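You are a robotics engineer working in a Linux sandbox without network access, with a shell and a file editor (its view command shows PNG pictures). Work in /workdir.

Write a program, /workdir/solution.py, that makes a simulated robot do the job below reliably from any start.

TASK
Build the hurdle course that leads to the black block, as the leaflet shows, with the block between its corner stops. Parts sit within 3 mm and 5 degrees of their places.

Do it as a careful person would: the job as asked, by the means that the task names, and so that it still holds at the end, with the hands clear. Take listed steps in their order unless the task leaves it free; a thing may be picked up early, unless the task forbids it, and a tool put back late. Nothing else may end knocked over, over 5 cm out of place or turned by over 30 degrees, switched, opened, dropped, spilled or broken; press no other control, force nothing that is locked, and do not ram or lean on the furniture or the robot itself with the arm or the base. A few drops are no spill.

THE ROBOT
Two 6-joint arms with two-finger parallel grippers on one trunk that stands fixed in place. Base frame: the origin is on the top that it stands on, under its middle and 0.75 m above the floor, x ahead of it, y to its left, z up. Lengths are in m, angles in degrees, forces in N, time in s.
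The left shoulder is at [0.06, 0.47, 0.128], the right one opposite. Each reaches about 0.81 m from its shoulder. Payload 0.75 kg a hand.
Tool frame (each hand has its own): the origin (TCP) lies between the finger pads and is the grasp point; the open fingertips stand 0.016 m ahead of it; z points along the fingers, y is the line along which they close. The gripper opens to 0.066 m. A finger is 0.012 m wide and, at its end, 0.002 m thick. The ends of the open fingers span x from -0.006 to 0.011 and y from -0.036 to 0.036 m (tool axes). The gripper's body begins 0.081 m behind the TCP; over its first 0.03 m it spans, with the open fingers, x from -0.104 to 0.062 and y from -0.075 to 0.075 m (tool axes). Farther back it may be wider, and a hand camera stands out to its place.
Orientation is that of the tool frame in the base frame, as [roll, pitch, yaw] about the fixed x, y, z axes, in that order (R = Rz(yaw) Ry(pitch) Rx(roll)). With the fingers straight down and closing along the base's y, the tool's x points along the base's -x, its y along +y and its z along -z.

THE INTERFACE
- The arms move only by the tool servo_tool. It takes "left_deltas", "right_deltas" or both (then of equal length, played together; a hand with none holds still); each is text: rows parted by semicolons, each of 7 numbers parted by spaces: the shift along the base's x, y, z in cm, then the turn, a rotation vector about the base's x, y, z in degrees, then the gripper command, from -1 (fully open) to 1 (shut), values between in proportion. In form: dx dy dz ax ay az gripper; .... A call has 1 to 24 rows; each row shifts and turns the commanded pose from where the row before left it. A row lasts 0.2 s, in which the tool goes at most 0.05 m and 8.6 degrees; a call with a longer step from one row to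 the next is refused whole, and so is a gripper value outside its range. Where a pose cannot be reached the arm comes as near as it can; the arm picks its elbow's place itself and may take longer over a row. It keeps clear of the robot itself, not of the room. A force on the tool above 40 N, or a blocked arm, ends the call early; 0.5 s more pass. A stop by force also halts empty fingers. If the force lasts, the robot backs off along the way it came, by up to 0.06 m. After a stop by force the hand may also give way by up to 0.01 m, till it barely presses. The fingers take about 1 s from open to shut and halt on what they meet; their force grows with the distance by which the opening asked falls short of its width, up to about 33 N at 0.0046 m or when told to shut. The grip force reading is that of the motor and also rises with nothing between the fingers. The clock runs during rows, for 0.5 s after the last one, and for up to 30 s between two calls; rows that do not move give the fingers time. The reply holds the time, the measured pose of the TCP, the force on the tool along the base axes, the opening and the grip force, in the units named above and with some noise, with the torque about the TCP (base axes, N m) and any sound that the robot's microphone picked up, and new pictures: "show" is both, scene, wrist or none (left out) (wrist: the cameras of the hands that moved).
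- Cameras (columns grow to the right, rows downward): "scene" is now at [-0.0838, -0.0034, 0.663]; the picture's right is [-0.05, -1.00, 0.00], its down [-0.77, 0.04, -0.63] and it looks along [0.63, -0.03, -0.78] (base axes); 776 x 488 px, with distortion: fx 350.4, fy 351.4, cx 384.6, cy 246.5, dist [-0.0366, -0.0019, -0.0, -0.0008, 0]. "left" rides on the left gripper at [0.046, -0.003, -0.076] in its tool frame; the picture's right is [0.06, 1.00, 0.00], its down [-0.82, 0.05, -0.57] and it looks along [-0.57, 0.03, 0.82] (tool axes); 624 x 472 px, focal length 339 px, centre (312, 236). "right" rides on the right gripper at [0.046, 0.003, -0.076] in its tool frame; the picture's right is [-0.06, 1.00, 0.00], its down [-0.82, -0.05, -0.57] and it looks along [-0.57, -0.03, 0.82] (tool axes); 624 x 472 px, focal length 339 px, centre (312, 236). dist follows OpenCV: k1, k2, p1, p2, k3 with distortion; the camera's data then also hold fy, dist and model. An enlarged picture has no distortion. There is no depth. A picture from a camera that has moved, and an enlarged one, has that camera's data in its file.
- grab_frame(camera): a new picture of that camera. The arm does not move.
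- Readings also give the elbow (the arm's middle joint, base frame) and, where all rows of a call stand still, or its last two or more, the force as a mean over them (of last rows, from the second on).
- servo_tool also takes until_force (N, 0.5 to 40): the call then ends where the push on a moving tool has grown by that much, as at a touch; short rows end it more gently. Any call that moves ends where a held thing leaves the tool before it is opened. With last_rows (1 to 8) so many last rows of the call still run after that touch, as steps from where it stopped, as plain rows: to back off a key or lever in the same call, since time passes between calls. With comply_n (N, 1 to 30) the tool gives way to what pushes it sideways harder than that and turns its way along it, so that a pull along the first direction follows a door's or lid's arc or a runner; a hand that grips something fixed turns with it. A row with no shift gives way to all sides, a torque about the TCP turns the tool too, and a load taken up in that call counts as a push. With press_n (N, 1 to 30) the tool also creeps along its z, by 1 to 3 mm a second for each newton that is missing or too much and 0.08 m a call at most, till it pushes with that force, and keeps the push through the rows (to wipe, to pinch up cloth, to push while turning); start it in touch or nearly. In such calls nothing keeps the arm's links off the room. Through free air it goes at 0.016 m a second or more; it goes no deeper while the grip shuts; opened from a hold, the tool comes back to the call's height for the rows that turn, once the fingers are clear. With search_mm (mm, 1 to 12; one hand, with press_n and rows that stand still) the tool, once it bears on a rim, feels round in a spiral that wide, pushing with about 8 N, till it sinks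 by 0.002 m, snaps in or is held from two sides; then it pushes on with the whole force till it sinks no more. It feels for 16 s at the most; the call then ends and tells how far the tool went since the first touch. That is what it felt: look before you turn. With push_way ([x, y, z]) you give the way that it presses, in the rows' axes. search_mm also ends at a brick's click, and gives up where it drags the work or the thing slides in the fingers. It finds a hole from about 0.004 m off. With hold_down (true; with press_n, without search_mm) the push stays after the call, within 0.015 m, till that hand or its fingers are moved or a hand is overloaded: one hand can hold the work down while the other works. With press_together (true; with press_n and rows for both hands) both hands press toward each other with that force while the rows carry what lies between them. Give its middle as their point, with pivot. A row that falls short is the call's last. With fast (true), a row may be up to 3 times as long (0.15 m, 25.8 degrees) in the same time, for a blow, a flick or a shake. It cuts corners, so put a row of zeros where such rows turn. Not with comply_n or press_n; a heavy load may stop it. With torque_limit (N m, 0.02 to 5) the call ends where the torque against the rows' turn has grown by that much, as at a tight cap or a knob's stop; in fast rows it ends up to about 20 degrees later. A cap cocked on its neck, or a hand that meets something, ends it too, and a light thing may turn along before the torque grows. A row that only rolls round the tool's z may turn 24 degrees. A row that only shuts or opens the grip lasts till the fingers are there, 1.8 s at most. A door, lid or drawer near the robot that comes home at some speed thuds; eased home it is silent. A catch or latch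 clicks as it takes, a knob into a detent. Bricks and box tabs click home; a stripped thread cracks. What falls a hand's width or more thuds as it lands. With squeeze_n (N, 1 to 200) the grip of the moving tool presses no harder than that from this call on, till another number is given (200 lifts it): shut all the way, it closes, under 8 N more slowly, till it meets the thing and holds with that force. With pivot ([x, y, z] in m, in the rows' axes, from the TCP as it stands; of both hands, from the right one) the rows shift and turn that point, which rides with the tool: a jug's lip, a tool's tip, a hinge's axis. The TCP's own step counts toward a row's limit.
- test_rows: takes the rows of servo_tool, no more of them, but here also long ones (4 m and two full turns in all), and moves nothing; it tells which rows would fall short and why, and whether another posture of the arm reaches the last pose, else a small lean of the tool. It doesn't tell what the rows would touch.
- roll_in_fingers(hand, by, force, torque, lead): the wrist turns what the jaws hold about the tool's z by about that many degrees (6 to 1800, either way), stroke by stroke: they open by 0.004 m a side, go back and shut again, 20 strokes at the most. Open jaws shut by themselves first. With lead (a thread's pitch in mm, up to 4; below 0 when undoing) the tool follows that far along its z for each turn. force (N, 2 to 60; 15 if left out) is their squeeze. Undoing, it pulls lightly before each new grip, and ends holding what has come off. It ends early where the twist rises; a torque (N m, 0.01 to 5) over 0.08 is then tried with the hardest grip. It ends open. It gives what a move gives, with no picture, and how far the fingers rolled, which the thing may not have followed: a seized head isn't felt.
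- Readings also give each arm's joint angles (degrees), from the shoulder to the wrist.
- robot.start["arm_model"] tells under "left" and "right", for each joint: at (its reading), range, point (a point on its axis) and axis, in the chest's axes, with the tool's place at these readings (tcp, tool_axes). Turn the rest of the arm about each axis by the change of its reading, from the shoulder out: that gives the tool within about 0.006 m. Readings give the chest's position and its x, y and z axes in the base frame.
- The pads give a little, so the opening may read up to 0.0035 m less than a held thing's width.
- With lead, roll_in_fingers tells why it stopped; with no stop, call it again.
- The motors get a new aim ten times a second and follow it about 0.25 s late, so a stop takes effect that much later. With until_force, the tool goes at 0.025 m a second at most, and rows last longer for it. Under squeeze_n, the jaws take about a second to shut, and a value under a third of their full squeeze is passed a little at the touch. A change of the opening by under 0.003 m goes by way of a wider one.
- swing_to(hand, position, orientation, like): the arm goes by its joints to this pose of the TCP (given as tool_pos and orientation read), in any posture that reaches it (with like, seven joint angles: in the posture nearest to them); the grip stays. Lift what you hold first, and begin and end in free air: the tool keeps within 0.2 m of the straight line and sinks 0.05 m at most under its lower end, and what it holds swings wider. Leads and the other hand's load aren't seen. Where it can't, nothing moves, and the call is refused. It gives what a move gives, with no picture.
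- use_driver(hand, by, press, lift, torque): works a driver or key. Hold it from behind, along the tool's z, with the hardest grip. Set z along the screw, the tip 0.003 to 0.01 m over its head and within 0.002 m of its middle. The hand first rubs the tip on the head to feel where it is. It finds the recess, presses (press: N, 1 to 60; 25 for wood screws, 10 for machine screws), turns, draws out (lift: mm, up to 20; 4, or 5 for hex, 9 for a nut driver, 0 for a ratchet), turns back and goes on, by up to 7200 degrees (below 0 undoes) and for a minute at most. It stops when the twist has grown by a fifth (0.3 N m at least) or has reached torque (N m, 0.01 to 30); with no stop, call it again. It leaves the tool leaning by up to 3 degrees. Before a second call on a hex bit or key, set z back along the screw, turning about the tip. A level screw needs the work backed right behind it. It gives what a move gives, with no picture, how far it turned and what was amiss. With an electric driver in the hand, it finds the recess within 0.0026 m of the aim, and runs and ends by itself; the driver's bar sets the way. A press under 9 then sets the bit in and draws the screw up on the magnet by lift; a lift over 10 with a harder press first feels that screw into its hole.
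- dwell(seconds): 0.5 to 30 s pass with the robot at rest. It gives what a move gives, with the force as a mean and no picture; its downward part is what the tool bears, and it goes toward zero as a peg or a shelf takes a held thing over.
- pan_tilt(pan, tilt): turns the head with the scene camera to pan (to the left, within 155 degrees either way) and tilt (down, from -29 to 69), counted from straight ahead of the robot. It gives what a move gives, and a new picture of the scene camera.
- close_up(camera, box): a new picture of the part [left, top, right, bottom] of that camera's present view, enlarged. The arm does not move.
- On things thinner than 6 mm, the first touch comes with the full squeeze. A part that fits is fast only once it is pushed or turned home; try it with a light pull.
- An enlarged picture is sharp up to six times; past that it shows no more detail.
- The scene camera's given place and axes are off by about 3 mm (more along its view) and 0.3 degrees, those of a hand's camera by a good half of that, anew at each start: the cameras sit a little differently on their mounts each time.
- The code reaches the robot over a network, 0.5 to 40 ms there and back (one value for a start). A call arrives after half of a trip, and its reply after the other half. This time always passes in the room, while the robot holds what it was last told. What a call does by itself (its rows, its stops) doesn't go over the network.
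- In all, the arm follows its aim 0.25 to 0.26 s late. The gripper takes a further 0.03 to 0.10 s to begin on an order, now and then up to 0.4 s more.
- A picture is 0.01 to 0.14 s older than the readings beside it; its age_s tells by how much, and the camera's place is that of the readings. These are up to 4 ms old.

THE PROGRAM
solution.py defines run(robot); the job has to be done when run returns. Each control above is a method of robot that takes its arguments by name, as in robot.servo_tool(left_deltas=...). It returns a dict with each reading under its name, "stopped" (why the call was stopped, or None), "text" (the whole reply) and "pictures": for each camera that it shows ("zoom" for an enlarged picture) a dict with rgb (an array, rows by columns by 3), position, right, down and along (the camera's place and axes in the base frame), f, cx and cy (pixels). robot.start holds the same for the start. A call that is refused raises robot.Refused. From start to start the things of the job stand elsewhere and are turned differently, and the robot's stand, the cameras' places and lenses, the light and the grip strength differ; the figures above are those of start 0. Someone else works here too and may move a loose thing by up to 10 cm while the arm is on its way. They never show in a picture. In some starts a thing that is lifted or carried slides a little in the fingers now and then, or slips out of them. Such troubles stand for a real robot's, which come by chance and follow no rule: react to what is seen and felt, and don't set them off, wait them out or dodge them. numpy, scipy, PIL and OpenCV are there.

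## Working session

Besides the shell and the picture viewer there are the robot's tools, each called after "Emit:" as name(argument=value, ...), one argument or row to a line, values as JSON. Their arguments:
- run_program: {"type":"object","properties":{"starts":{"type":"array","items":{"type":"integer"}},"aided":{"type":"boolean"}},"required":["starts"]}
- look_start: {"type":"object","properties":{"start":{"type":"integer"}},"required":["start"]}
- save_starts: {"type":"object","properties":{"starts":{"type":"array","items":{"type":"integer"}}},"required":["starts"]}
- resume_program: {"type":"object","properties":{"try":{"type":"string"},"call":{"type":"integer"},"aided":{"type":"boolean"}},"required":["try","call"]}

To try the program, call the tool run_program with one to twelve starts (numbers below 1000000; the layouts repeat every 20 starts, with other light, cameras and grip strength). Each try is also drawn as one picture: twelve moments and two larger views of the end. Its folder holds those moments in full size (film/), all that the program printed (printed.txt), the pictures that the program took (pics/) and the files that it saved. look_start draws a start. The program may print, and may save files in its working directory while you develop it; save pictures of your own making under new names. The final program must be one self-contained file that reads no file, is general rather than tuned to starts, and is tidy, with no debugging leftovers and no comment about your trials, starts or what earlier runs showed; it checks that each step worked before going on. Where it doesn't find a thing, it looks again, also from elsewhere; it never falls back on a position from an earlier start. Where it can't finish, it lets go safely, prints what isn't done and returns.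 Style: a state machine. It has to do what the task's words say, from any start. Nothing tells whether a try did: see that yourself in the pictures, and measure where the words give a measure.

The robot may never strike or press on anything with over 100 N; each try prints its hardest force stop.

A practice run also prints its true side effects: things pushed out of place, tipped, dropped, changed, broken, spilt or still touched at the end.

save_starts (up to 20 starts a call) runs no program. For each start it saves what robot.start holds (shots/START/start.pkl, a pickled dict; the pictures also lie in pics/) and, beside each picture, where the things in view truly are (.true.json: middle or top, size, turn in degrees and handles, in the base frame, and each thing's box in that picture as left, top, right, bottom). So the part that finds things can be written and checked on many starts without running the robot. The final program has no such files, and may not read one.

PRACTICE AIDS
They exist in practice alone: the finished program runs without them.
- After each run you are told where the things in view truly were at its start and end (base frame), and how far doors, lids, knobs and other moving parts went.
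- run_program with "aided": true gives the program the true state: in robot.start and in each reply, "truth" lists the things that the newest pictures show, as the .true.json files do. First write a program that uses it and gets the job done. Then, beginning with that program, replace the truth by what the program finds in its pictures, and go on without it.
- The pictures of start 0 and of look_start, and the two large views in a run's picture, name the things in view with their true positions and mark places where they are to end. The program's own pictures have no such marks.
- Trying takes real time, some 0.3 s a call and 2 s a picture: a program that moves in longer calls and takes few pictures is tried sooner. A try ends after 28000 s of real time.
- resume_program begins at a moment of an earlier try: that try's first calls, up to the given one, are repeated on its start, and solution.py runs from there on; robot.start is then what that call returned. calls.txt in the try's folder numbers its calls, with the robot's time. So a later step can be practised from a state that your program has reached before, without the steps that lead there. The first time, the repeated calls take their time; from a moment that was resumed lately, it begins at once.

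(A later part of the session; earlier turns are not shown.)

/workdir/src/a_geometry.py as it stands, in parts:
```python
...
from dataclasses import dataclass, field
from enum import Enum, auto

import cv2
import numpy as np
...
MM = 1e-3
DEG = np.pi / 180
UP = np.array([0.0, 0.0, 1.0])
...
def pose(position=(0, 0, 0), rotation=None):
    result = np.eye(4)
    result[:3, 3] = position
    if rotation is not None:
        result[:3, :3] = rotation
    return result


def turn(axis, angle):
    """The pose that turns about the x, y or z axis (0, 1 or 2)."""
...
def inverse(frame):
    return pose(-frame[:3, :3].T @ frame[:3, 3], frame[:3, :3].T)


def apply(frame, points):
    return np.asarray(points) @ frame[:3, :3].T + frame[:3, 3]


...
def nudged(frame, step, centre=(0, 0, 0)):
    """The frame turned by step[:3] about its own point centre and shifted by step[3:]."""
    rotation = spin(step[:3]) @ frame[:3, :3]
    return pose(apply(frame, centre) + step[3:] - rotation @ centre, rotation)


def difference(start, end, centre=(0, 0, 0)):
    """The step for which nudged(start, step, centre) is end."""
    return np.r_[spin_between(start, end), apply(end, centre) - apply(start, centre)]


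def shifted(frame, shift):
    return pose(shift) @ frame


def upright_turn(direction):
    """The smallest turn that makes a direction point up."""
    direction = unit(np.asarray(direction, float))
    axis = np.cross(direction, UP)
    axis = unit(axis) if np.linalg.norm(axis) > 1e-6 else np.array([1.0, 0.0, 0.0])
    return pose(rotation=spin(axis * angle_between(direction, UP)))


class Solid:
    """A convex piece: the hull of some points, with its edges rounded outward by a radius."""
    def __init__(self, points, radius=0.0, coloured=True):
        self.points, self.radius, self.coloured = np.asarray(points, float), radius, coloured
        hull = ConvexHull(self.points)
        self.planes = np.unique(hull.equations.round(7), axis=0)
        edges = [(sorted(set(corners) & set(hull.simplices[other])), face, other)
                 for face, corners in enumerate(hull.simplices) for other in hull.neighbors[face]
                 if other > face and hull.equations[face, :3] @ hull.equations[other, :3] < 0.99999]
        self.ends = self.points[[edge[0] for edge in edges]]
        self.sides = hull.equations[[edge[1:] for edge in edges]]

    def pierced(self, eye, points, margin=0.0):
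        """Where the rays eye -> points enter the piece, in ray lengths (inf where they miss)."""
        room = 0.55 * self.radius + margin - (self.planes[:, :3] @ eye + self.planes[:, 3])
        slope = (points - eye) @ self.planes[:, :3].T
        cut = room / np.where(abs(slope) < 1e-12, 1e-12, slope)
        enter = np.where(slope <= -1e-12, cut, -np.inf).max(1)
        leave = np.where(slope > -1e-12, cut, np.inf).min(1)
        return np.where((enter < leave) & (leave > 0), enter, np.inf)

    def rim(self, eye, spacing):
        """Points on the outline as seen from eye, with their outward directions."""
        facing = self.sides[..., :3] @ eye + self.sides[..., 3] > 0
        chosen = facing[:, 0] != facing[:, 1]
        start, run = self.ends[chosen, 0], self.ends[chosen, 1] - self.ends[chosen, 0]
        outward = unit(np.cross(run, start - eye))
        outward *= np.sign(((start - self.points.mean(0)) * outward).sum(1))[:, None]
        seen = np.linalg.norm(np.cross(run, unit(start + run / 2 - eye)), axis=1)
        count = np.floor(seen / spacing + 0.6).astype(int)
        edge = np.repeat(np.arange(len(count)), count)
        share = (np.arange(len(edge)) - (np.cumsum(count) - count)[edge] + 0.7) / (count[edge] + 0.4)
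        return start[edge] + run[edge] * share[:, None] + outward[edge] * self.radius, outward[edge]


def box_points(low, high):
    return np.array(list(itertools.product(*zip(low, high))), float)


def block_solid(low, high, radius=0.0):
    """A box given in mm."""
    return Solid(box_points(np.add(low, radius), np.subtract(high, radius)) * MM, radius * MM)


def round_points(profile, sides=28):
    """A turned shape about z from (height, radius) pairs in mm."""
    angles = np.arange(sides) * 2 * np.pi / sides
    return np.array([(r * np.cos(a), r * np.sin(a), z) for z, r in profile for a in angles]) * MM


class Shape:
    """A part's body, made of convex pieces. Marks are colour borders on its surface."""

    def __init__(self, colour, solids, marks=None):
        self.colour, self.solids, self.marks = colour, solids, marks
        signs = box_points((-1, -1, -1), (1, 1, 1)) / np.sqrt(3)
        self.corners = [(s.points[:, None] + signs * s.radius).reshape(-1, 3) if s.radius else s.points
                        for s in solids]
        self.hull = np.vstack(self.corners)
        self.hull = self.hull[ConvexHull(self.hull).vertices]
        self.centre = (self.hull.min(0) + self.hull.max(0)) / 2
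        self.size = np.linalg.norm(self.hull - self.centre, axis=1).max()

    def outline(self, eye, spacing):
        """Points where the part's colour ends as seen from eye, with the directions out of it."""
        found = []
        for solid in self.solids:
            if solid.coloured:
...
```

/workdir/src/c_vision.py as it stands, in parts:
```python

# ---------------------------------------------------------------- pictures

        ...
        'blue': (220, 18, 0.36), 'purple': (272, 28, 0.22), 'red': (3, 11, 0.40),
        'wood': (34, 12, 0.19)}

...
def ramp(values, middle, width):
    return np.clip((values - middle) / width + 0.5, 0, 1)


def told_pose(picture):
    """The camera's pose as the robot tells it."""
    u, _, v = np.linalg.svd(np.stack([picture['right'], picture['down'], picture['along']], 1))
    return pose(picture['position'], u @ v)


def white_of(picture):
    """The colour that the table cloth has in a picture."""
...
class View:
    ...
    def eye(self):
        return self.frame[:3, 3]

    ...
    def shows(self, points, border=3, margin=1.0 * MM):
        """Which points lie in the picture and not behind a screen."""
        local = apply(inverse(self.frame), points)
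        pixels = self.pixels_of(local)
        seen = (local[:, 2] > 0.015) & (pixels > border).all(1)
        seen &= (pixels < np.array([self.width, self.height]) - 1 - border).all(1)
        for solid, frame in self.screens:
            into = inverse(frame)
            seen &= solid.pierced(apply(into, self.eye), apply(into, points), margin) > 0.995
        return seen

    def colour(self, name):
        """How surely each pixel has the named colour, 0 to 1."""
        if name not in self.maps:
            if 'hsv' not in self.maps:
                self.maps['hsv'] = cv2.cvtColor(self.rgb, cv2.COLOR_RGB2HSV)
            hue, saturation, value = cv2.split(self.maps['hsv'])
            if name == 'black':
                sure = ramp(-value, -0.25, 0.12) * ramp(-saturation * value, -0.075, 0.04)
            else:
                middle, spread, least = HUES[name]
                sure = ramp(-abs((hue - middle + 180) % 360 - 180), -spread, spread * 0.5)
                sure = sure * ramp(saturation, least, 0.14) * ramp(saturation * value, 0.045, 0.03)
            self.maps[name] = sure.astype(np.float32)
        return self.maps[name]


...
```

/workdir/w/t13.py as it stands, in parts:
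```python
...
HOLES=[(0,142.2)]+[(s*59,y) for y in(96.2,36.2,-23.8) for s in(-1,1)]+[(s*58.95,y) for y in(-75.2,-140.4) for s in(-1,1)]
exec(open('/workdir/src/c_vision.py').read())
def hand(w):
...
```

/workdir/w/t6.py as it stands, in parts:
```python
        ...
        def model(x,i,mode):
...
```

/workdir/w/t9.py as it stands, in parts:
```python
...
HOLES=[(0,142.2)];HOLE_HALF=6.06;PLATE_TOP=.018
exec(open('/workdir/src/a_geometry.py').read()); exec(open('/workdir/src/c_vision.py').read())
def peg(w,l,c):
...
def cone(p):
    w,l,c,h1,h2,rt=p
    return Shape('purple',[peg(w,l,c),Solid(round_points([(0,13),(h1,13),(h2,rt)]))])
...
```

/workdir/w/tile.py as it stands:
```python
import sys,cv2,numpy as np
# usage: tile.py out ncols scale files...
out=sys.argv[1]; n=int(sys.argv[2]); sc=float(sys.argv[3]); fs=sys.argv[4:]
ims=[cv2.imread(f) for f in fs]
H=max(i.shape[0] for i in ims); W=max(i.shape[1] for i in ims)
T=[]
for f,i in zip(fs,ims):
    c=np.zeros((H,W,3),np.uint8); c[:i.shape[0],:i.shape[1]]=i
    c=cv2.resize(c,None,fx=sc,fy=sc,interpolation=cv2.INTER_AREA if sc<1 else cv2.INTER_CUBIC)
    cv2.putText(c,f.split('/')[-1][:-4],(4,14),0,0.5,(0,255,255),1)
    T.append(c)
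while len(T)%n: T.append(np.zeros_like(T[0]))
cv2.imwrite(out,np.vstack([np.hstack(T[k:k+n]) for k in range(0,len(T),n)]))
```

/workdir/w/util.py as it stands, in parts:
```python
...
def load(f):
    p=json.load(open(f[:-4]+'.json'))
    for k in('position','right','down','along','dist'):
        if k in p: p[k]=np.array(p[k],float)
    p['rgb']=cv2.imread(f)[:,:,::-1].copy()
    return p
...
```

```bash
cd /workdir && python - <<'E'
import json,numpy as np
PC={0:(.33,.05),1:(.28,0),2:(.33,.05),3:(.28,.05),4:(.28,0),5:(.28,.05),6:(.28,-.05),7:(.28,.05),8:(.23,-.05),9:(.33,0),10:(.28,0),11:(.33,.05),12:(.28,.05),13:(.33,0),14:(.28,.05),15:(.33,.05),16:(.28,0),17:(.33,.05),18:(.33,.05),19:(.33,-.05)}
SH={'L':np.array([.06,.47]),'R':np.array([.06,-.47])}
for s in range(20):
    T=[]
    for c in('scene',):
        t=json.load(open(f'shots/{s}/pics/000_{c}.true.json')); t=t if isinstance(t,list) else t['things']
        T+=t
    o=[]
    for x in T:
        c=np.array(x.get('centre',[0,0,0])); d='L%.2f R%.2f'%tuple(np.linalg.norm(c[:2]-SH[k]) for k in 'LR')
        if x['name']=='block': o.append('blk(%.2f,%.2f) %s'%(c[0],c[1],d))
        if x['name']=='start cone': o.append('cone(%.2f,%.2f) R%.2f'%(c[0],c[1],np.linalg.norm(c[:2]-SH['R'])))
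        if x['name']=='hurdle post' and x['size'][2]<0.07: o.append('grn(%.2f,%.2f) %s'%(c[0],c[1],d))
    print(s,PC[s],' | '.join(o))
E
```

```text
0 (0.33, 0.05) blk(0.48,-0.06) L0.68 R0.59 | grn(0.49,0.04) L0.61 R0.67 | grn(0.32,0.37) L0.28 R0.88 | cone(0.53,-0.18) R0.55
1 (0.28, 0) blk(0.45,-0.01) L0.61 R0.60 | grn(0.19,0.27) L0.24 R0.75 | grn(0.45,-0.10) L0.69 R0.54 | cone(0.26,-0.47) R0.20
2 (0.33, 0.05) blk(0.49,0.05) L0.61 R0.67 | grn(0.43,0.53) L0.37 R1.06 | grn(0.49,0.29) L0.47 R0.88 | cone(0.57,-0.30) R0.54
3 (0.28, 0.05) blk(0.44,-0.00) L0.61 R0.60 | grn(0.27,0.39) L0.22 R0.89 | grn(0.21,0.39) L0.17 R0.87 | cone(0.28,-0.22) R0.33
4 (0.28, 0) blk(0.44,-0.06) L0.65 R0.56 | grn(0.41,0.07) L0.53 R0.64 | grn(0.29,0.40) L0.24 R0.89 | cone(0.35,-0.46) R0.29
5 (0.28, 0.05) blk(0.45,0.12) L0.52 R0.71 | grn(0.28,0.32) L0.27 R0.82 | grn(0.30,0.59) L0.27 R1.09 | cone(0.59,-0.27) R0.57
6 (0.28, -0.05) blk(0.44,-0.12) L0.70 R0.51 | grn(0.33,0.33) L0.31 R0.84 | grn(0.44,0.19) L0.47 R0.76 | cone(0.34,-0.57) R0.30
7 (0.28, 0.05) blk(0.44,-0.04) L0.64 R0.57 | grn(0.45,0.14) L0.51 R0.73 | grn(0.26,0.53) L0.21 R1.02 | cone(0.33,-0.34) R0.30
8 (0.23, -0.05) blk(0.39,-0.01) L0.58 R0.57 | grn(0.17,0.32) L0.18 R0.80 | grn(0.20,0.42) L0.15 R0.91 | cone(0.37,-0.60) R0.34
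9 (0.33, 0) blk(0.48,0.04) L0.60 R0.66 | grn(0.29,0.27) L0.31 R0.77 | grn(0.53,-0.05) L0.70 R0.63 | cone(0.55,-0.42) R0.49
10 (0.28, 0) blk(0.43,0.07) L0.55 R0.65 | grn(0.46,0.46) L0.40 R1.01 | grn(0.24,0.36) L0.21 R0.85 | cone(0.48,-0.50) R0.42
11 (0.33, 0.05) blk(0.49,0.08) L0.58 R0.70 | grn(0.29,0.45) L0.23 R0.94 | grn(0.51,0.21) L0.51 R0.82 | cone(0.24,-0.29) R0.26
12 (0.28, 0.05) blk(0.43,0.13) L0.50 R0.71 | grn(0.18,0.36) L0.16 R0.84 | grn(0.40,0.39) L0.35 R0.93 | cone(0.40,-0.08) R0.51
13 (0.33, 0) blk(0.50,-0.09) L0.71 R0.58 | grn(0.34,0.30) L0.33 R0.82 | grn(0.25,0.32) L0.25 R0.81 | cone(0.52,-0.51) R0.46
14 (0.28, 0.05) blk(0.44,-0.04) L0.64 R0.58 | grn(0.25,0.44) L0.19 R0.93 | grn(0.43,0.04) L0.57 R0.63 | cone(0.48,-0.38) R0.43
15 (0.33, 0.05) blk(0.50,-0.03) L0.67 R0.62 | grn(0.49,0.17) L0.53 R0.78 | grn(0.33,0.50) L0.27 R1.01 | cone(0.37,-0.35) R0.33
16 (0.28, 0) blk(0.44,0.06) L0.56 R0.65 | grn(0.22,0.42) L0.16 R0.91 | grn(0.25,0.32) L0.24 R0.82 | cone(0.35,-0.42) R0.29
17 (0.33, 0.05) blk(0.48,-0.04) L0.66 R0.60 | grn(0.31,0.34) L0.28 R0.84 | grn(0.43,0.28) L0.42 R0.84 | cone(0.31,-0.46) R0.25
18 (0.33, 0.05) blk(0.49,0.01) L0.63 R0.65 | grn(0.51,0.10) L0.59 R0.73 | grn(0.49,0.18) L0.52 R0.79 | cone(0.51,-0.13) R0.57
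19 (0.33, -0.05) blk(0.49,-0.17) L0.77 R0.52 | grn(0.30,0.27) L0.31 R0.78 | grn(0.49,0.25) L0.48 R0.84 | cone(0.35,-0.53) R0.29
```

```bash
cd /workdir && ls runs/006_start9 runs/006_start9/pics | head -30; head -12 runs/006_start9/calls.txt; cd w && python tile.py a.png 2 1.0 ../runs/006_start9/pics/00{1,2,3,4}_*.png
```

```text
runs/006_start9:
calls.txt
film
film.png
log.pkl
pics
printed.txt
solution.py

runs/006_start9/pics:
000_left.json
000_left.png
000_right.json
000_right.png
000_scene.json
000_scene.png
004_scene.json
004_scene.png
005_zoom.json
005_zoom.png
006_zoom.json
006_zoom.png
007_zoom.json
007_zoom.png
008_zoom.json
008_zoom.png
009_zoom.json
009_zoom.png
010_zoom.json
010_zoom.png
1 3.2 s swing_to
2 6.5 s swing_to
3 7.5 s pan_tilt
4 7.6 s close_up
5 7.6 s close_up
6 7.7 s close_up
7 7.7 s close_up
8 7.8 s close_up
9 7.8 s close_up
10 7.8 s close_up
11 7.9 s close_up
12 7.9 s close_up[ WARN:0@0.008] global loadsave.cpp:275 findDecoder imread_('../runs/006_start9/pics/001_*.png'): can't open/read file: check file path/integrity
[ WARN:0@0.008] global loadsave.cpp:275 findDecoder imread_('../runs/006_start9/pics/002_*.png'): can't open/read file: check file path/integrity
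[ WARN:0@0.008] global loadsave.cpp:275 findDecoder imread_('../runs/006_start9/pics/003_*.png'): can't open/read file: check file path/integrity
Traceback (most recent call last):
  File "/workdir/w/tile.py", line 5, in <module>
    H=max(i.shape[0] for i in ims); W=max(i.shape[1] for i in ims)
  File "/workdir/w/tile.py", line 5, in <genexpr>
    H=max(i.shape[0] for i in ims); W=max(i.shape[1] for i in ims)
          ^^^^^^^
AttributeError: 'NoneType' object has no attribute 'shape'
```

View /workdir/w/a.png

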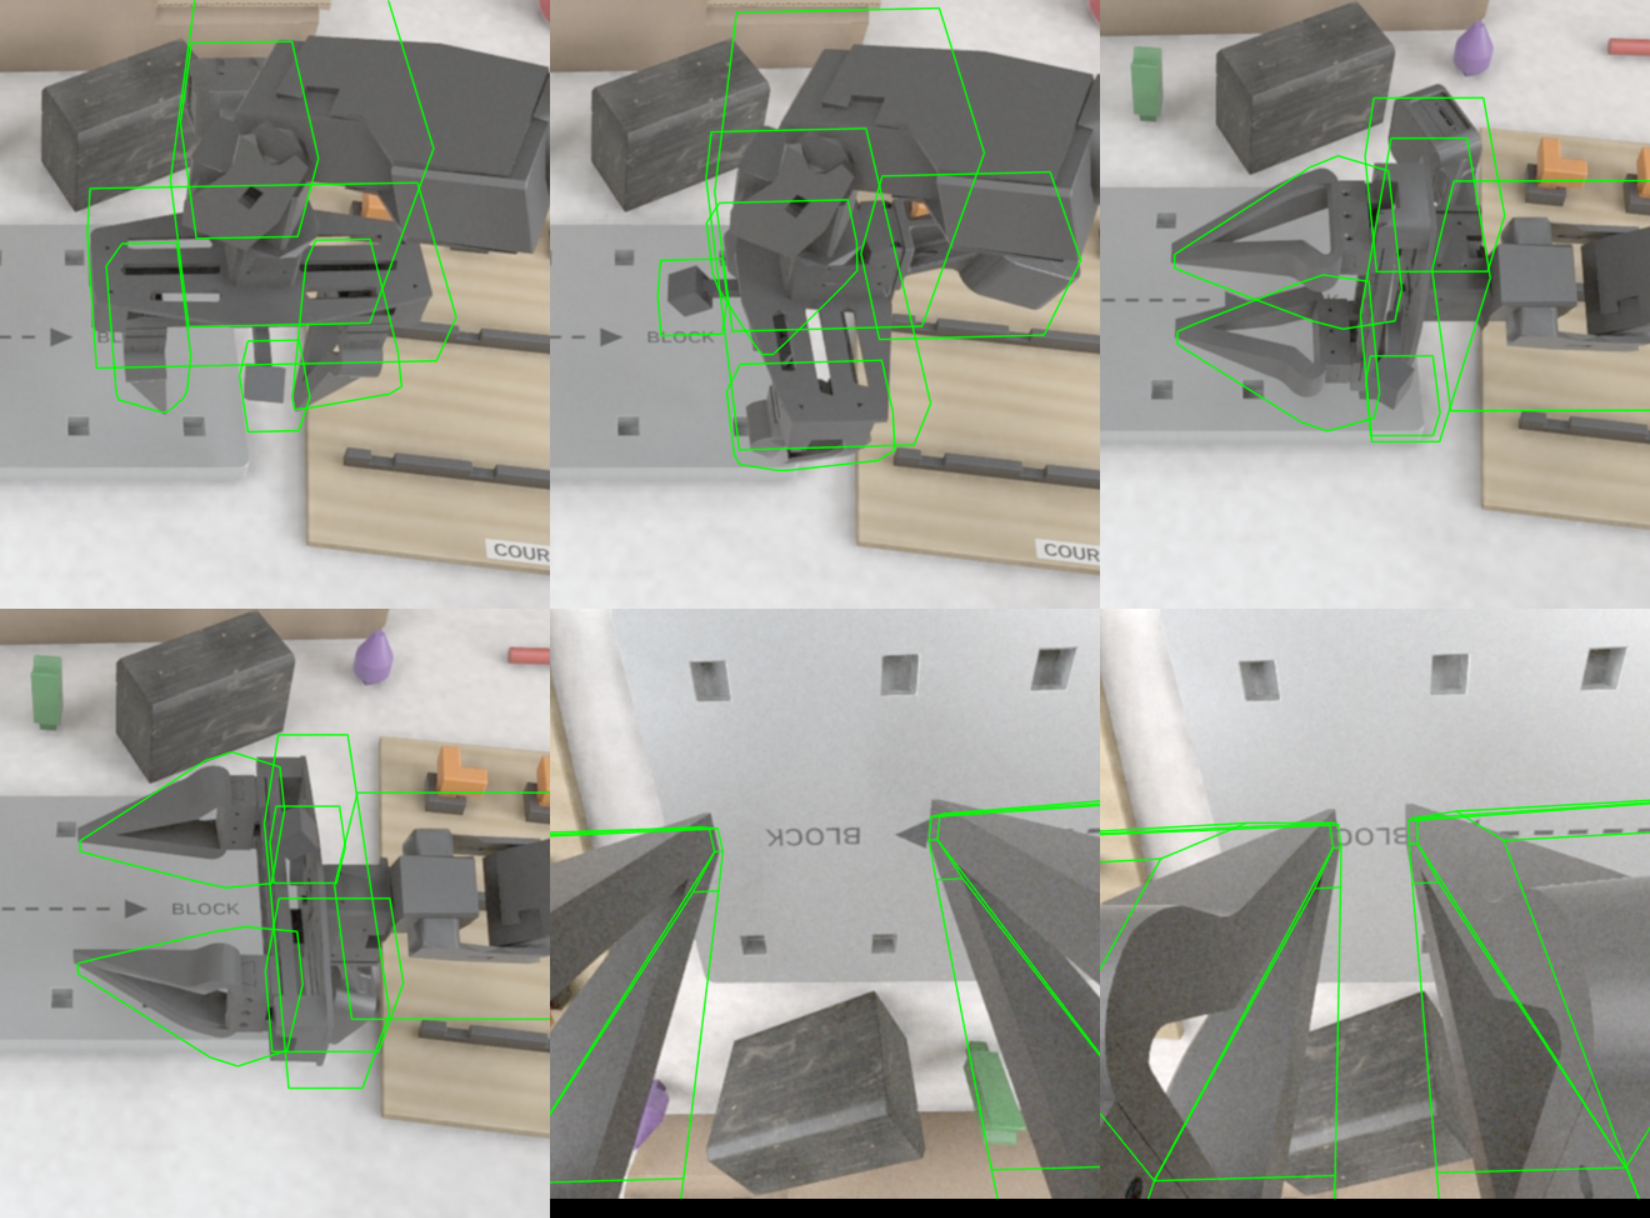

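```bash
cd /workdir/w && python tile.py a.png 2 1.0 ../runs/006_start9/pics/00{4,5,6,7}_*.png
```

```text
(no output)
```

View /workdir/w/a.png

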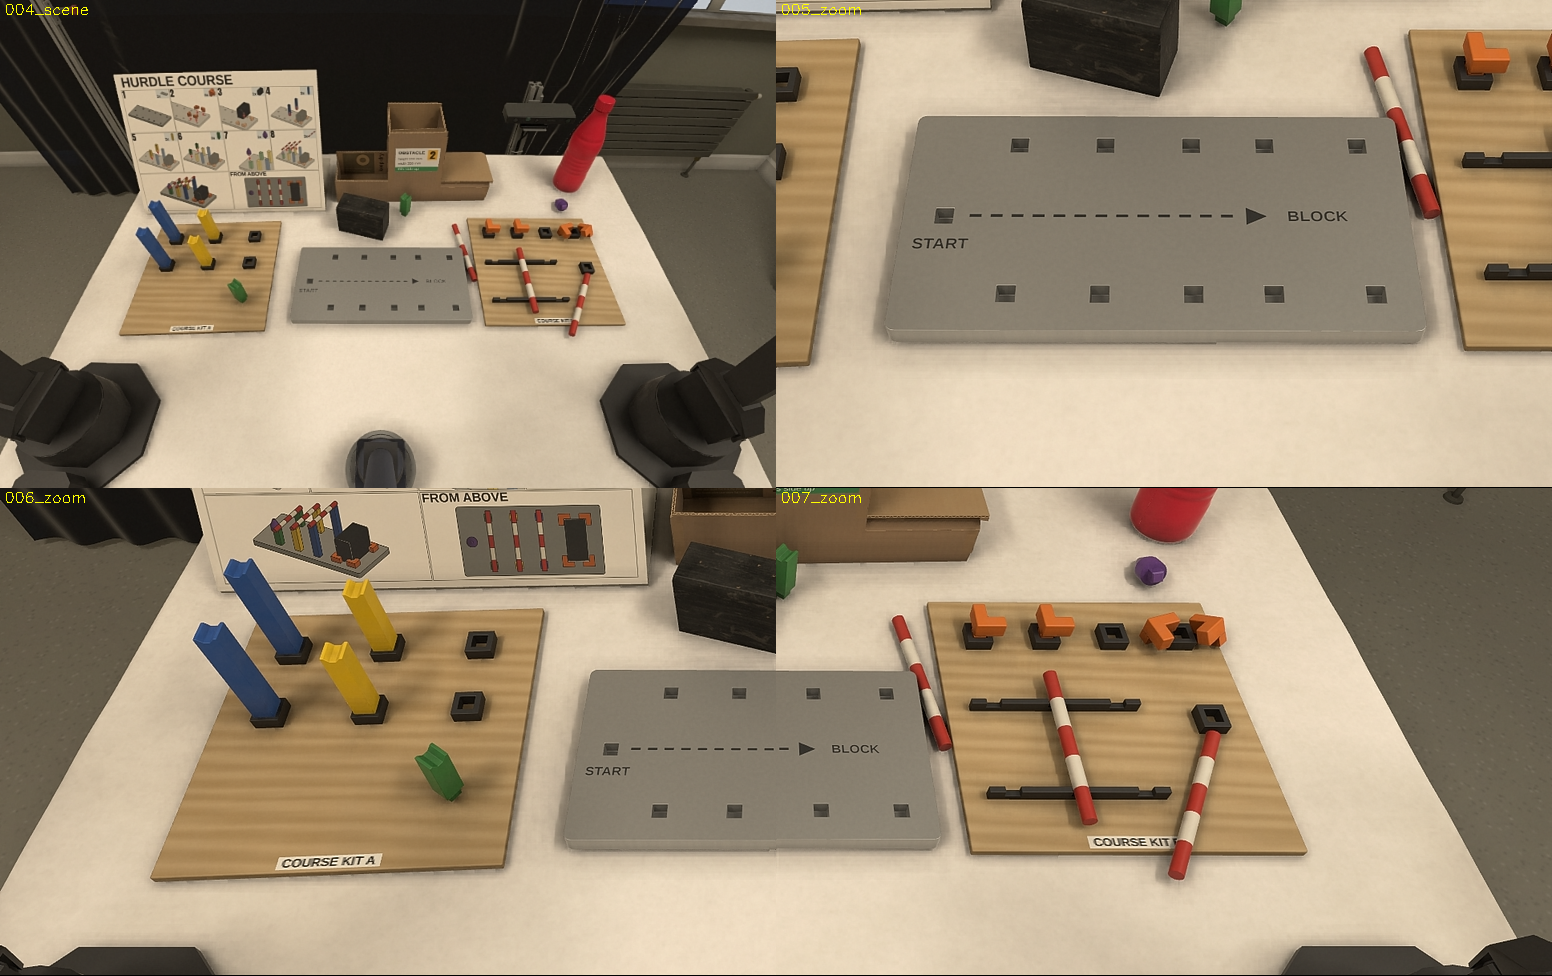

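```bash
cd /workdir
python - <<'E'
import re
s=open('src/a_geometry.py').read()
s=s.replace('''class Shape:
    """A part's body''','''def surface_points(points, spacing):
    """Points spread over the hull of some points, its corners included."""
    hull = ConvexHull(points)
    spread = []
    for a, b, c in points[hull.simplices]:
        count = int(2 * max(np.linalg.norm(side) for side in (a - b, b - c, c - a)) / spacing) + 1
        shares = np.array([(i, j) for i in range(count + 1) for j in range(count + 1 - i)]) / count
        spread.append(a + shares @ np.array([b - a, c - a]))
    spread = np.vstack([points[hull.vertices]] + spread)
    return spread[np.unique(np.round(spread / spacing), axis=0, return_index=True)[1]]


class Shape:
    """A part's body''')
s=s.replace('''        self.size = np.linalg.norm(self.hull - self.centre, axis=1).max()
''','''        self.size = np.linalg.norm(self.hull - self.centre, axis=1).max()

    @cached_property
    def cloud(self):
        return np.vstack([surface_points(corners, max(4 * MM, self.size / 10)) for corners in self.corners])
''')
s=s.replace("from enum import Enum, auto\n","from enum import Enum, auto\nfrom functools import cached_property\n")
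s=s.replace('''        self.planes = np.unique(hull.equations.round(7), axis=0)
''','''        self.planes = np.unique(hull.equations.round(7), axis=0)
        self.centre = self.points.mean(0)
        self.size = np.linalg.norm(self.points - self.centre, axis=1).max() + radius
''')
s=s.replace("(start - self.points.mean(0))","(start - self.centre)")
s=s.replace('''    def pierced(self''','''    def depth(self, points):
        """How far points lie inside the piece (below zero outside)."""
        return self.radius - (points @ self.planes[:, :3].T + self.planes[:, 3]).max(-1)

    def pierced(self''')
open('src/a_geometry.py','w').write(s)
s=open('src/c_vision.py').read()
s=s.replace('''        for solid, frame in self.screens:
            into = inverse(frame)
            seen &= solid.pierced(apply(into, self.eye), apply(into, points), margin) > 0.995
        return seen''','''        lengths = np.linalg.norm(points - self.eye, axis=1)
        rays = (points - self.eye) / lengths[:, None]
        for solid, frame in self.screens:
            centre = apply(frame, solid.centre) - self.eye
            if (centre @ centre - (rays @ centre) ** 2 < (solid.size + margin) ** 2).any():
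                into = inverse(frame)
                entry = solid.pierced(apply(into, self.eye), apply(into, points), margin)
                seen &= (1 - entry) * lengths < 2.5 * MM
        return seen''')
s=s.replace("""        'wood': (34, 12, 0.19)}""","""        'crimson': (-4, 16, 0.45), 'wood': (34, 12, 0.19)}""")
s=s.replace('''                sure = ramp(-value, -0.25, 0.12) * ramp(-saturation * value, -0.075, 0.04)
''','''                sure = ramp(-value, -0.33, 0.14) * ramp(-saturation * value, -0.075, 0.04)
            elif name == 'paper':
                sure = cv2.morphologyEx(ramp(value, 0.42, 0.15) * ramp(-saturation, -0.2, 0.1),
                                        cv2.MORPH_CLOSE, np.ones((41, 41), np.uint8))
''')
open('src/c_vision.py','w').write(s)
E
cat > src/b_kit.py <<'E'
# ---------------------------------------------------------------- the hand, in the tool frame

OPEN = 66 * MM
FINGERTIP = 16 * MM
PAD_MIDDLE = 3 * MM
FINGER_SECTIONS = [(16, -1.5, 8.5, 2), (6, -6, 11, 6), (-45, -27, 31, 30), (-81, -30, 34, 32)]
FINGERS = {side: Solid(np.array([(x, side * y, z) for z, low, high, thickness in FINGER_SECTIONS
                                 for x in (low, high) for y in (0, thickness)]) * MM) for side in (-1, 1)}
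HAND_BODY = [block_solid((-38, -77, -115), (40, 77, -79)), block_solid((-106, -26, -142), (-30, 26, -82)),
             block_solid((38, -13, -102), (66, 13, -69)), block_solid((-42, -40, -235), (42, 40, -115))]
BODY_CLOUD = np.vstack([surface_points(solid.points, 13 * MM) for solid in HAND_BODY])
FINGER_CLOUDS = {side: np.vstack([fine[fine[:, 2] > -10 * MM], coarse[coarse[:, 2] <= -10 * MM]])
                 for side, finger in FINGERS.items()
                 for fine, coarse in [(surface_points(finger.points, 3 * MM), surface_points(finger.points, 9 * MM))]}


def hand_solids(tool, opening):
    fingers = [(finger, tool @ pose((0, side * opening / 2, 0))) for side, finger in FINGERS.items()]
    return fingers + [(solid, tool) for solid in HAND_BODY]


def finger_cloud(opening):
    return np.vstack([cloud + (0, side * opening / 2, 0) for side, cloud in FINGER_CLOUDS.items()])


# ---------------------------------------------------------------- the kit, measured in mm

PLATE_TOP = 18 * MM
PEG_LENGTH = 11 * MM
HOLE_HALF = 6.06
START_HOLE = (0.0, 142.2)
STOP_HOLES = [(-58.95, -140.4), (58.95, -140.4), (58.95, -75.2), (-58.95, -75.2)]
BLOCK_PLACE = (0.0, -107.8)
POST_X = 59.0
HURDLES = {'blue': (-23.8, 104.6), 'yellow': (36.2, 76.6), 'green': (96.2, 48.6)}
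BAR_OVER_POST = 2.0
HOLES = [START_HOLE] + STOP_HOLES + [(side * POST_X, y) for y, _ in HURDLES.values() for side in (-1, 1)]

PEG = Solid(np.vstack([box_points((-5.73, -5.73, -10), (5.73, 5.73, 0.5)),
                       box_points((-4.73, -4.73, -11), (4.73, 4.73, -10.9))]) * MM)
PLATE = Shape('grey', [block_solid((-85, -170, 0), (85, 170, 18))])
BOARD = Shape('wood', [block_solid((-135, -135, 0), (135, 135, 8))])
RACKS = [block_solid((x - 4, -36, 8), (x + 4, 114, 17)) for x in (6, -84)]
HOLDERS = {'posts': [(x, y) for x in (15, 85) for y in (-85, 0, 85)],
           'stops': [(88, y) for y in (93.5, 30, -33.5, -97)] + [(-8, -97)]}
LEAFLET = Shape('paper', [Solid(np.array([(x + t, y, z) for x, z in ((0, 0), (150, 262))
                                          for y in (-212, 212) for t in (0, 4)]) * MM)])
CARTON = Shape('wood', [block_solid((0, -185, 0), (125, 185, 64)), block_solid((0, -58, 0), (115, 58, 200))])
BOTTLE = Shape('crimson', [Solid(round_points([(0, 35), (135, 37), (200, 18), (238, 17)], 16))])


def holder_solid(x, y):
    return block_solid((x - 12.5, y - 12.5, 8), (x + 12.5, y + 12.5, 20))


def post_shape(colour, height):
    cheeks = [Solid(np.array([(x, side * y, height - z) for x in (-8.7, 8.7)
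                              for y, z in ((8.7, 7.3), (8.7, 0.3), (6.8, 0.3), (2.2, 4.6), (2.1, 7.3))]) * MM, 0.3 * MM)
              for side in (-1, 1)]
    return Shape(colour, [PEG, block_solid((-9, -9, 0), (9, 9, height - 4.3), 0.3)] + cheeks)


def bar_shape():
    """Red and white stripes along x; the red ones' borders are marks."""
    along_x = turn(1, 90 * DEG)
    stripes = [Solid(apply(along_x, round_points([(start, 6), (start + 30, 6)], 16)), coloured=number % 2 == 0)
               for number, start in enumerate(range(-75, 75, 30))]
    ring = apply(along_x, round_points([(0, 1000)], 24))
    borders = ((-45, 1), (-15, -1), (15, 1), (45, -1))
    return Shape('red', stripes, (np.vstack([ring * 6 * MM + (x * MM, 0, 0) for x, _ in borders]),
                                  np.vstack([np.tile((way, 0.0, 0.0), (24, 1)) for _, way in borders]),
                                  np.tile(ring, (4, 1))))


@dataclass
class Grasps:
    """Ways to hold a part: the tool in the part's frame, the width held and the way back to clear it."""
    frames: np.ndarray
    widths: np.ndarray
    backs: np.ndarray
    costs: np.ndarray


def grasp_back(shape, tool):
    return FINGERTIP - apply(inverse(tool), shape.hull)[:, 2].min() + 22 * MM


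def grasps_of(shape, grips, tilts, favourite):
    """Tool frames all round each grip: (heading of the closing line, centre, width, overreach, cost)."""
    found = []
    for heading, centre, width, overreach, cost in grips:
        for tilt in tilts:
            tool = (pose(np.array(centre) * MM) @ turn(2, heading * DEG) @ turn(1, (180 - tilt) * DEG)
                    @ pose((-PAD_MIDDLE, 0, overreach * MM - FINGERTIP)))
            solids = [entry for gap in (1, 8) for entry in hand_solids(tool, (width + gap) * MM)]
            if all(solid.depth(apply(inverse(frame), shape.cloud)).max() < (-8 * MM if solid in HAND_BODY else 0)
                   for solid, frame in solids):
                found.append((tool, width * MM, grasp_back(shape, tool),
                              cost + min(((tilt - favourite) / 30) ** 2, 2.0)))
    return Grasps(*(np.array(column) for column in zip(*found)))


def quarter_turns(count):
    return [turn(2, k * 2 * np.pi / count) for k in range(count)]


@dataclass(eq=False)
class Kind:
    """A sort of part. Rests are the directions of its own frame that can point up when it lies loose;
    set_downs are (direction up when let go, direction up when settled, cost)."""
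    name: str
    count: int
    shape: Shape
    symmetries: list
    rests: list
    set_downs: list
    grips: list
    tilts: range = range(-180, 180, 10)
    favourite_tilt: float = 10
    yaw_step: float = 15
    sinks: float = PEG_LENGTH

    @cached_property
    def grasps(self):
        return grasps_of(self.shape, self.grips, self.tilts, self.favourite_tilt)

    @cached_property
    def resting_turns(self):
        """The ways it can lie, without those that look the same."""
        turns = []
        for rest, yaw in itertools.product(self.rests, np.arange(0, 360, self.yaw_step)):
            frame = turn(2, yaw * DEG) @ upright_turn(rest)
            twins = frame @ np.array(self.symmetries)
            if not turns or abs(twins[:, None] - np.array(turns)).max((2, 3)).min() > 1e-6:
                turns.append(frame)
        return turns


def tilted(roll, tilt):
    """The direction that lies tilt degrees from z, toward the heading roll."""
    return (turn(2, roll * DEG) @ turn(1, tilt * DEG))[:3, 2]


def post_kind(colour, height):
    levels = [(max(height - 45, height * 0.55), 0.0), (height - 14, 0.5), ((height - 11) / 2, 1.0)]
    return Kind(f'{colour} post', 2, post_shape(colour, height), quarter_turns(2),
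                [UP, -UP, tilted(0, 90), tilted(90, 90)],
                [(UP, UP, 1.0)] + [(tilted(roll, 90), tilted(roll, 90), 0.0) for roll in (0, 90)],
                [(heading, (0, 0, level), 18, overreach, cost + extra) for heading in (0, 90)
                 for level, cost in levels for overreach, extra in ((12, 0.0), (6, 0.4))], yaw_step=10)


TIPPED = tilted(225, 40)
STOP = Kind('corner stop', 4,
            Shape('orange', [PEG, block_solid((-6, -6, 0), (22, 5.9, 16), 1.4),
                             block_solid((-6, -6, 0), (5.9, 22, 16), 1.4)]),
            quarter_turns(1), [UP, TIPPED, -UP, tilted(0, 90), tilted(90, 90), tilted(225, 90)],
            [(TIPPED, TIPPED, 0.5)] + [(tilted(roll, tilt), tilted(roll, 90), cost)
                                       for roll in (0, 90) for tilt, cost in ((90, 0.0), (110, 1.0))],
            [(heading + flip, centre, width, overreach, cost) for flip in (0, 180)
             for heading, centre, width, overreach, cost in (
                 (0, (0, 8, 8), 28, 5, 0.0), (90, (8, 0, 8), 28, 5, 0.0),
                 (0, (0, 8, 8), 28, 2.5, 1.2), (90, (8, 0, 8), 28, 2.5, 1.2),
                 (0, (17, 0, 8), 11.9, 4, 1.5), (90, (0, 17, 8), 11.9, 4, 1.5),
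                 (0, (0, 0, -6.5), 11.5, 3, 2.0), (90, (0, 0, -6.5), 11.5, 3, 2.0))])
BLOCK = Kind('block', 1,
             Shape('black', [Solid(np.array([(x, side * y, z) for x in (-52, 52) for side in (-1, 1)
                                             for y, z in ((25.5, 0), (25.5, 72), (21.5, 76))]) * MM)]),
             quarter_turns(2), [UP, tilted(0, 90), tilted(90, 90)], [(UP, UP, 0.0)],
             [(0, (x, 0, z), 51, 14, cost) for x, z, cost in ((0, 56, 0.0), (-15, 56, 1.5), (15, 56, 1.5), (0, 38, 2.0))],
             favourite_tilt=0, yaw_step=6, sinks=16 * MM)
POSTS = {colour: post_kind(colour, height) for colour, (_, height) in HURDLES.items()}
CONE = Kind('start cone', 1, Shape('purple', [PEG, Solid(round_points([(0, 13), (14.4, 13), (34.6, 3.6)]))]),
            quarter_turns(4), [UP] + [tilted(roll, tilt) for roll in (0, 22, 45, 68) for tilt in (90, 114)],
            [(UP, UP, 0.0)] + [(tilted(roll, 90), tilted(roll, 90), 1.0) for roll in range(0, 90, 15)],
            [(heading, (0, 0, 7.2), 26, overreach, cost) for heading in range(0, 90, 15)
             for overreach, cost in ((4.2, 0.0), (8, 0.2))], favourite_tilt=25)
BAR = Kind('bar', 3, bar_shape(),
           [turn(0, roll * DEG) @ flip for roll in range(0, 360, 10) for flip in quarter_turns(2)], [UP], [(UP, UP, 0.0)],
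           [(0, (x, 0, 0), 12, 4, (x / 25) ** 2) for x in (0, -15, 15, -30, 30, -45, 45, -60, 60)],
           tilts=range(-30, 41, 10), favourite_tilt=0, yaw_step=3, sinks=5 * MM)
KINDS = [STOP, BLOCK, *POSTS.values(), CONE, BAR]


@dataclass(eq=False)
class Goal:
    """A place of the course; goals of one step may be filled in any order."""
    step: int
    kind: Kind
    frame: np.ndarray
    name: str


def course_goals(plate):
    """The places in the leaflet's order; the bars go from the lowest to the highest."""
    def at(x, y, height=0.0, yaw=0):
        return plate @ pose((x * MM, y * MM, PLATE_TOP + height * MM)) @ turn(2, yaw * DEG)

    steps = [[(STOP, at(*hole, yaw=90 * k), f'corner stop {k + 1}') for k, hole in enumerate(STOP_HOLES)],
             [(BLOCK, at(*BLOCK_PLACE), 'block')]]
    steps += [[(POSTS[colour], at(side * POST_X, y), f'{word} {colour} post') for side, word in ((1, 'far'), (-1, 'near'))]
              for colour, (y, _) in HURDLES.items()]
    steps += [[(CONE, at(*START_HOLE), 'start cone')]]
    steps += [[(BAR, at(0, y, height + BAR_OVER_POST), f'bar on the {colour} posts')]
              for colour, (y, height) in reversed(HURDLES.items())]
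    return [Goal(number, *entry) for number, step in enumerate(steps) for entry in step]
E
cat > src/d_arm.py <<'E'
# ---------------------------------------------------------------- the arms

SHOULDERS = {'left': (0.06, 0.47, 0.128), 'right': (0.06, -0.47, 0.128)}
JOINT_SIGNS = {'left': np.array([-1, 1, 1, -1, 1, -1]), 'right': np.ones(6)}
UPPER_ARM, FOREARM, HAND = np.array([0.05955, 0, 0.3]), 0.3, 0.1997
REACH = 0.6
JOINT_LOW = np.array([-150, -98, 25, -115, 15, -170]) * DEG
JOINT_HIGH = np.array([150, 66, 168, 115, 121, 170]) * DEG
TYPICAL_LOAD = np.array([1, 7, 3.5, 0.3, 0.3, 0.05])
JOINT_SAG = np.array([0, -1.2, -0.35, 0, 0, 0]) * DEG
JOINT_FRICTION = np.array([0.12, 1.0, 0.37, 0.13, 0.2, 0.2]) * DEG
JOINT_STILL = np.array([0.02, 0.02, 0.025, 0.06, 0.06, 0.15]) * DEG
MODEL_DOUBT = np.r_[np.full(6, 2 * DEG), np.array([0.01, 1, 1, 0.4, 0.4, 0.1]) * DEG,
                    np.full(3, 0.3 * DEG), np.full(3, 5 * MM), np.full(3, 0.2 * DEG), np.full(3, 1.5 * MM)]
MODEL_NOISE = np.r_[np.full(3, 0.08 * DEG), np.full(3, 0.3 * MM)]
FAST, SLOW, GENTLE = 32 * MM, 10 * MM, 3.5 * MM


def spins(axis, angles):
    i, j = (axis + 1) % 3, (axis + 2) % 3
    result = np.zeros(np.shape(angles) + (3, 3))
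    result[..., axis, axis] = 1
    result[..., i, i] = result[..., j, j] = np.cos(angles)
    result[..., j, i] = np.sin(angles)
    result[..., i, j] = -np.sin(angles)
    return result


def links_of(joints):
    """The elbow, the wrist and the rotation after each joint, from the shoulder."""
    rotations = list(itertools.accumulate((spins(axis, joints[..., k]) for k, axis in enumerate((2, 1, 1, 2, 1, 2))),
                                          np.matmul))
    elbow = rotations[1] @ UPPER_ARM
    return elbow, elbow + rotations[2][..., 2] * FOREARM, rotations


def tool_of(joints):
    _, wrist, rotations = links_of(joints)
    frames = np.zeros(joints.shape[:-1] + (4, 4))
    frames[..., :3, :3], frames[..., :3, 3], frames[..., 3, 3] = rotations[5], wrist + rotations[5][..., 2] * HAND, 1
    return frames


def joints_of(frames):
    """Joint angles for tool poses counted from the shoulder; out of reach the arm is stretched."""
    wrist = frames[..., :3, 3] - HAND * frames[..., :3, 2]
    upper, offset = np.linalg.norm(UPPER_ARM), np.arctan2(UPPER_ARM[0], UPPER_ARM[2])
    bend = np.arccos(np.clip(((wrist ** 2).sum(-1) - upper ** 2 - FOREARM ** 2) / (2 * upper * FOREARM), -1, 1))
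    waist = np.arctan2(wrist[..., 1], wrist[..., 0])
    shoulder = (np.arctan2(np.hypot(wrist[..., 0], wrist[..., 1]), wrist[..., 2]) - offset
                - np.arctan2(FOREARM * np.sin(bend), upper + FOREARM * np.cos(bend)))
    rest = np.swapaxes(spins(2, waist) @ spins(1, shoulder + bend + offset), -1, -2) @ frames[..., :3, :3]
    return np.stack([waist, shoulder, bend + offset, np.arctan2(rest[..., 1, 2], rest[..., 0, 2]),
                     np.arccos(np.clip(rest[..., 2, 2], -1, 1)), np.arctan2(rest[..., 2, 1], -rest[..., 2, 0])], -1)


def within_limits(joints):
    return ((joints > JOINT_LOW) & (joints < JOINT_HIGH)).all(-1)


def load_of(joints):
    """The torque of the arm's weight on each joint, as a share of a typical one."""
    elbow, wrist, rotations = links_of(joints)
    forward, hand = rotations[2][..., 2], rotations[5]
    masses = [(0.8, elbow * 0.7), (0.35, elbow + forward * 0.1), (0.45, elbow + forward * 0.24),
              (0.12, wrist + hand[..., 2] * 0.045), (0.6, wrist + hand @ (-0.015, 0, 0.085))]
    hinges = [(0 * elbow, rotations[0][..., 1]), (elbow, rotations[0][..., 1]), (wrist, forward),
              (wrist, rotations[3][..., 1]), (wrist, hand[..., 2])]
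    torques = [sum((axis * np.cross(centre - point, -9.81 * mass * UP)).sum(-1) for mass, centre in masses[k:])
               for k, (point, axis) in enumerate(hinges)]
    return np.stack([0 * torques[0]] + torques, -1) / TYPICAL_LOAD


def read_pose(reply, side):
    return pose(reply[f'{side}_tool_pos'], Rotation.from_euler('xyz', reply[f'{side}_orientation'], True).as_matrix())


def subdivided(path, stride, swing=6.5 * DEG):
    """The joint path, without its first point, in steps that move the tool by a stride at the most."""
    path = np.asarray(path)
    dense = np.vstack([np.linspace(a, b, 12, endpoint=False) for a, b in zip(path, path[1:])] + [path[-1:]])
    tools = tool_of(dense)
    turned = np.arccos(np.clip(((tools[1:, :3, :3] * tools[:-1, :3, :3]).sum((1, 2)) - 1) / 2, -1, 1))
    effort = np.maximum(np.linalg.norm(np.diff(tools[:, :3, 3], axis=0), axis=1) / stride,
                        np.maximum(turned, abs(np.diff(dense, axis=0)).max(1)) / swing)
    done = np.r_[0, np.cumsum(effort + 1e-9)]
    wanted = np.linspace(0, done[-1], int(done[-1]) + 2)[1:]
    return np.stack([np.interp(wanted, done, column) for column in dense.T], 1)


class Interrupted(Exception):
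    """A move ended early or somewhere else than it should."""


class Arm:
    """One arm. Its joints are the true angles, which a calibration derives from the readings."""

    def __init__(self, robot, side):
        self.robot, self.side, self.shoulder = robot, side, pose(SHOULDERS[side])
        self.errors, self.sightings = np.zeros(len(MODEL_DOUBT)), []
        self.doubt = np.diag(MODEL_DOUBT ** 2)
        self.told_mount = inverse(read_pose(robot.start, side)) @ told_pose(robot.start['pictures'][side])
        self.white = white_of(robot.start['pictures'][side])
        self.grip, self.way, self.trims = -1.0, np.zeros(6), np.zeros((2, 6))
        self.command = None
        self.note(robot.start)

    def note(self, reply):
        self.reading = joints_of(inverse(self.shoulder) @ read_pose(reply, self.side))
        self.opening = reply[f'{self.side}_gripper_width']
        return reply

    # ---- the calibrated model

    def cameras_at(self, readings, errors):
        joints = readings + errors[:6] + errors[6:12] * load_of(readings)
        return nudged(self.shoulder, errors[12:18]) @ tool_of(joints) @ nudged(self.told_mount, errors[18:])

    @property
    def base(self):
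        return nudged(self.shoulder, self.errors[12:18])

    @property
    def mount(self):
        return nudged(self.told_mount, self.errors[18:])

    @property
    def joints(self):
        return self.reading + self.errors[:6] + self.errors[6:12] * load_of(self.reading)

    @property
    def tool(self):
        return self.tools_at(self.joints)

    def tools_at(self, joints):
        return self.base @ tool_of(joints)

    def solve(self, tools):
        return joints_of(inverse(self.base) @ tools)

    def camera_slopes(self, readings):
        """The cameras at some readings, and how they move with each error of the model."""
        cameras = self.cameras_at(readings, self.errors)
        moved = np.array([self.cameras_at(readings, self.errors + step) for step in np.eye(len(self.errors)) * 1e-6])
        skew = moved[..., :3, :3] @ np.swapaxes(cameras[:, :3, :3], 1, 2)
        steps = np.concatenate([skew[..., (2, 0, 1), (1, 2, 0)], moved[..., :3, 3] - cameras[:, :3, 3]], -1)
        return cameras, steps.transpose(1, 2, 0) / 1e-6

    def camera_doubt(self):
        slope = self.camera_slopes(self.reading[None])[1][0]
        return np.sqrt(np.diag(slope @ self.doubt @ slope.T) + MODEL_NOISE ** 2)

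    def learn(self, sighting):
        """Refits the model with one more measured camera pose."""
        spread = np.linalg.inv(sighting.weight + np.eye(6)) + np.diag(MODEL_NOISE ** 2)
        self.sightings.append((self.reading, sighting.frame, np.linalg.inv(spread)))
        readings, frames, weights = (np.array(column) for column in zip(*self.sightings))
        for _ in range(4):
            cameras, slopes = self.camera_slopes(readings)
            gaps = np.array([difference(camera, frame) for camera, frame in zip(cameras, frames)])
            trust = 1 / np.maximum(1, np.einsum('ni,nij,nj->n', gaps, weights, gaps) / 20) ** 0.5
            weighted = np.swapaxes(slopes, 1, 2) @ weights * trust[:, None, None]
            self.doubt = np.linalg.inv((weighted @ slopes).sum(0) + np.diag(MODEL_DOUBT ** -2))
            self.errors = self.errors + self.doubt @ ((weighted @ gaps[..., None]).sum(0)[:, 0]
                                                      - self.errors / MODEL_DOUBT ** 2)

    # ---- moving

    def swing(self, tool):
        """Goes by the robot's own path to a pose as it reads, after which the command is known."""
        angles = np.insert(joints_of(inverse(self.shoulder) @ tool) * JOINT_SIGNS[self.side], 2, 0) / DEG
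        reply = self.note(self.robot.swing_to(
            hand=self.side, position=tool[:3, 3].tolist(), like=angles.tolist(),
            orientation=Rotation.from_matrix(tool[:3, :3]).as_euler('xyz', degrees=True).tolist()))
        self.command, self.way = None if reply['stopped'] else tool, np.zeros(6)
        if reply['stopped']:
            raise Interrupted(reply['stopped'])

    def lag(self, readings, way):
        """By how much the command has to lead joints that move the given way."""
        return JOINT_SAG * load_of(readings) + JOINT_FRICTION * way + np.where(way > 0, self.trims[1], self.trims[0])

    def send(self, commands, **options):
        """Plays commanded tool poses, one to a row."""
        rows = []
        for command in commands:
            step = difference(self.command, command)
            count = int(max(np.linalg.norm(step[:3]) / (8.3 * DEG), np.linalg.norm(step[3:]) / 0.048)) + 1
            rows += [' '.join(f'{value:.4f}' for value in (*step[3:] * 100 / count, *step[:3] / DEG / count, self.grip))] * count
            self.command = command
        for first in range(0, len(rows), 24):
            reply = self.note(self.robot.servo_tool(**{f'{self.side}_deltas': ';'.join(rows[first:first + 24])}, **options))
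            if reply['stopped']:
                self.command = None
                raise Interrupted(reply['stopped'])
        return reply

    def follow(self, legs, stride, free=True):
        """Moves along legs of joint angles, pausing at the corners and leading each joint by its friction."""
        start, mark, aims = self.joints, self.reading, []
        for leg in legs:
            joints = subdivided([start, *np.atleast_2d(leg)], stride)
            readings = joints - self.errors[:6] - self.errors[6:12] * load_of(joints - self.errors[:6])
            before = readings[0] - joints[0] + start
            for reading in readings:
                moved = abs(reading - mark) > JOINT_STILL
                way, mark = np.where(moved, np.sign(reading - mark), self.way), np.where(moved, reading, mark)
                if (way != self.way)[:3].any() and (stride < FAST or reading is readings[0] or not aims):
                    aims.append(before + self.lag(before, way))
                self.way, before = way, reading
                aims.append(reading + self.lag(reading, way))
            aims.append(aims[-1])
            start = joints[-1]
        self.send(self.shoulder @ tool_of(np.array(aims)))
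        short = before - self.reading
        if free:
            if np.linalg.norm(self.tool[:3, 3] - self.tools_at(start)[:3, 3]) > 15 * MM or abs(short).max() > 4 * DEG:
                self.command = None
                raise Interrupted('the arm did not get there')
            self.trims[(self.way > 0).astype(int), range(6)] += 0.8 * np.clip(short, -0.4 * DEG, 0.4 * DEG)

    def line_to(self, tool):
        """Joint angles along the straight way from the present tool pose to another."""
        start = self.tool
        step = difference(start, tool)
        shares = np.linspace(0, 1, int(np.linalg.norm(step[3:]) / (8 * MM)) + 2)[1:]
        joints = self.solve(np.array([nudged(start, step * share) for share in shares]))
        if abs(np.diff(np.vstack([self.joints, joints]), axis=0)).max() > 60 * DEG:
            raise Interrupted('no straight way')
        return joints

    def glide(self, tool, stride=SLOW, free=True):
        self.follow([self.line_to(tool)], stride, free)

    def settle(self, tool, tolerance, point=(0, 0, 0)):
        """Glides to a tool pose and corrects until a point of the tool is within the tolerance."""
        for _ in range(6):
            miss = difference(self.tool, tool, point)
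            if np.linalg.norm(miss[3:]) < tolerance and np.linalg.norm(miss[:3]) < 0.6 * DEG:
                break
            self.glide(tool)

    def set_opening(self, opening):
        self.grip = float(np.clip(1 - 2 * opening / OPEN, -1, 1))
        self.send([self.command] * 2)

    def regain(self, shift):
        """After a move that ended early: backs off by a shift and takes up a known command again."""
        self.command = self.shoulder @ tool_of(self.reading)
        self.send([shifted(self.command, shift * share) for share in np.linspace(0.2, 1, 5)])
        self.swing(shifted(self.shoulder @ tool_of(self.reading), 20 * MM * UP))
E
```

```text
(no output)
```

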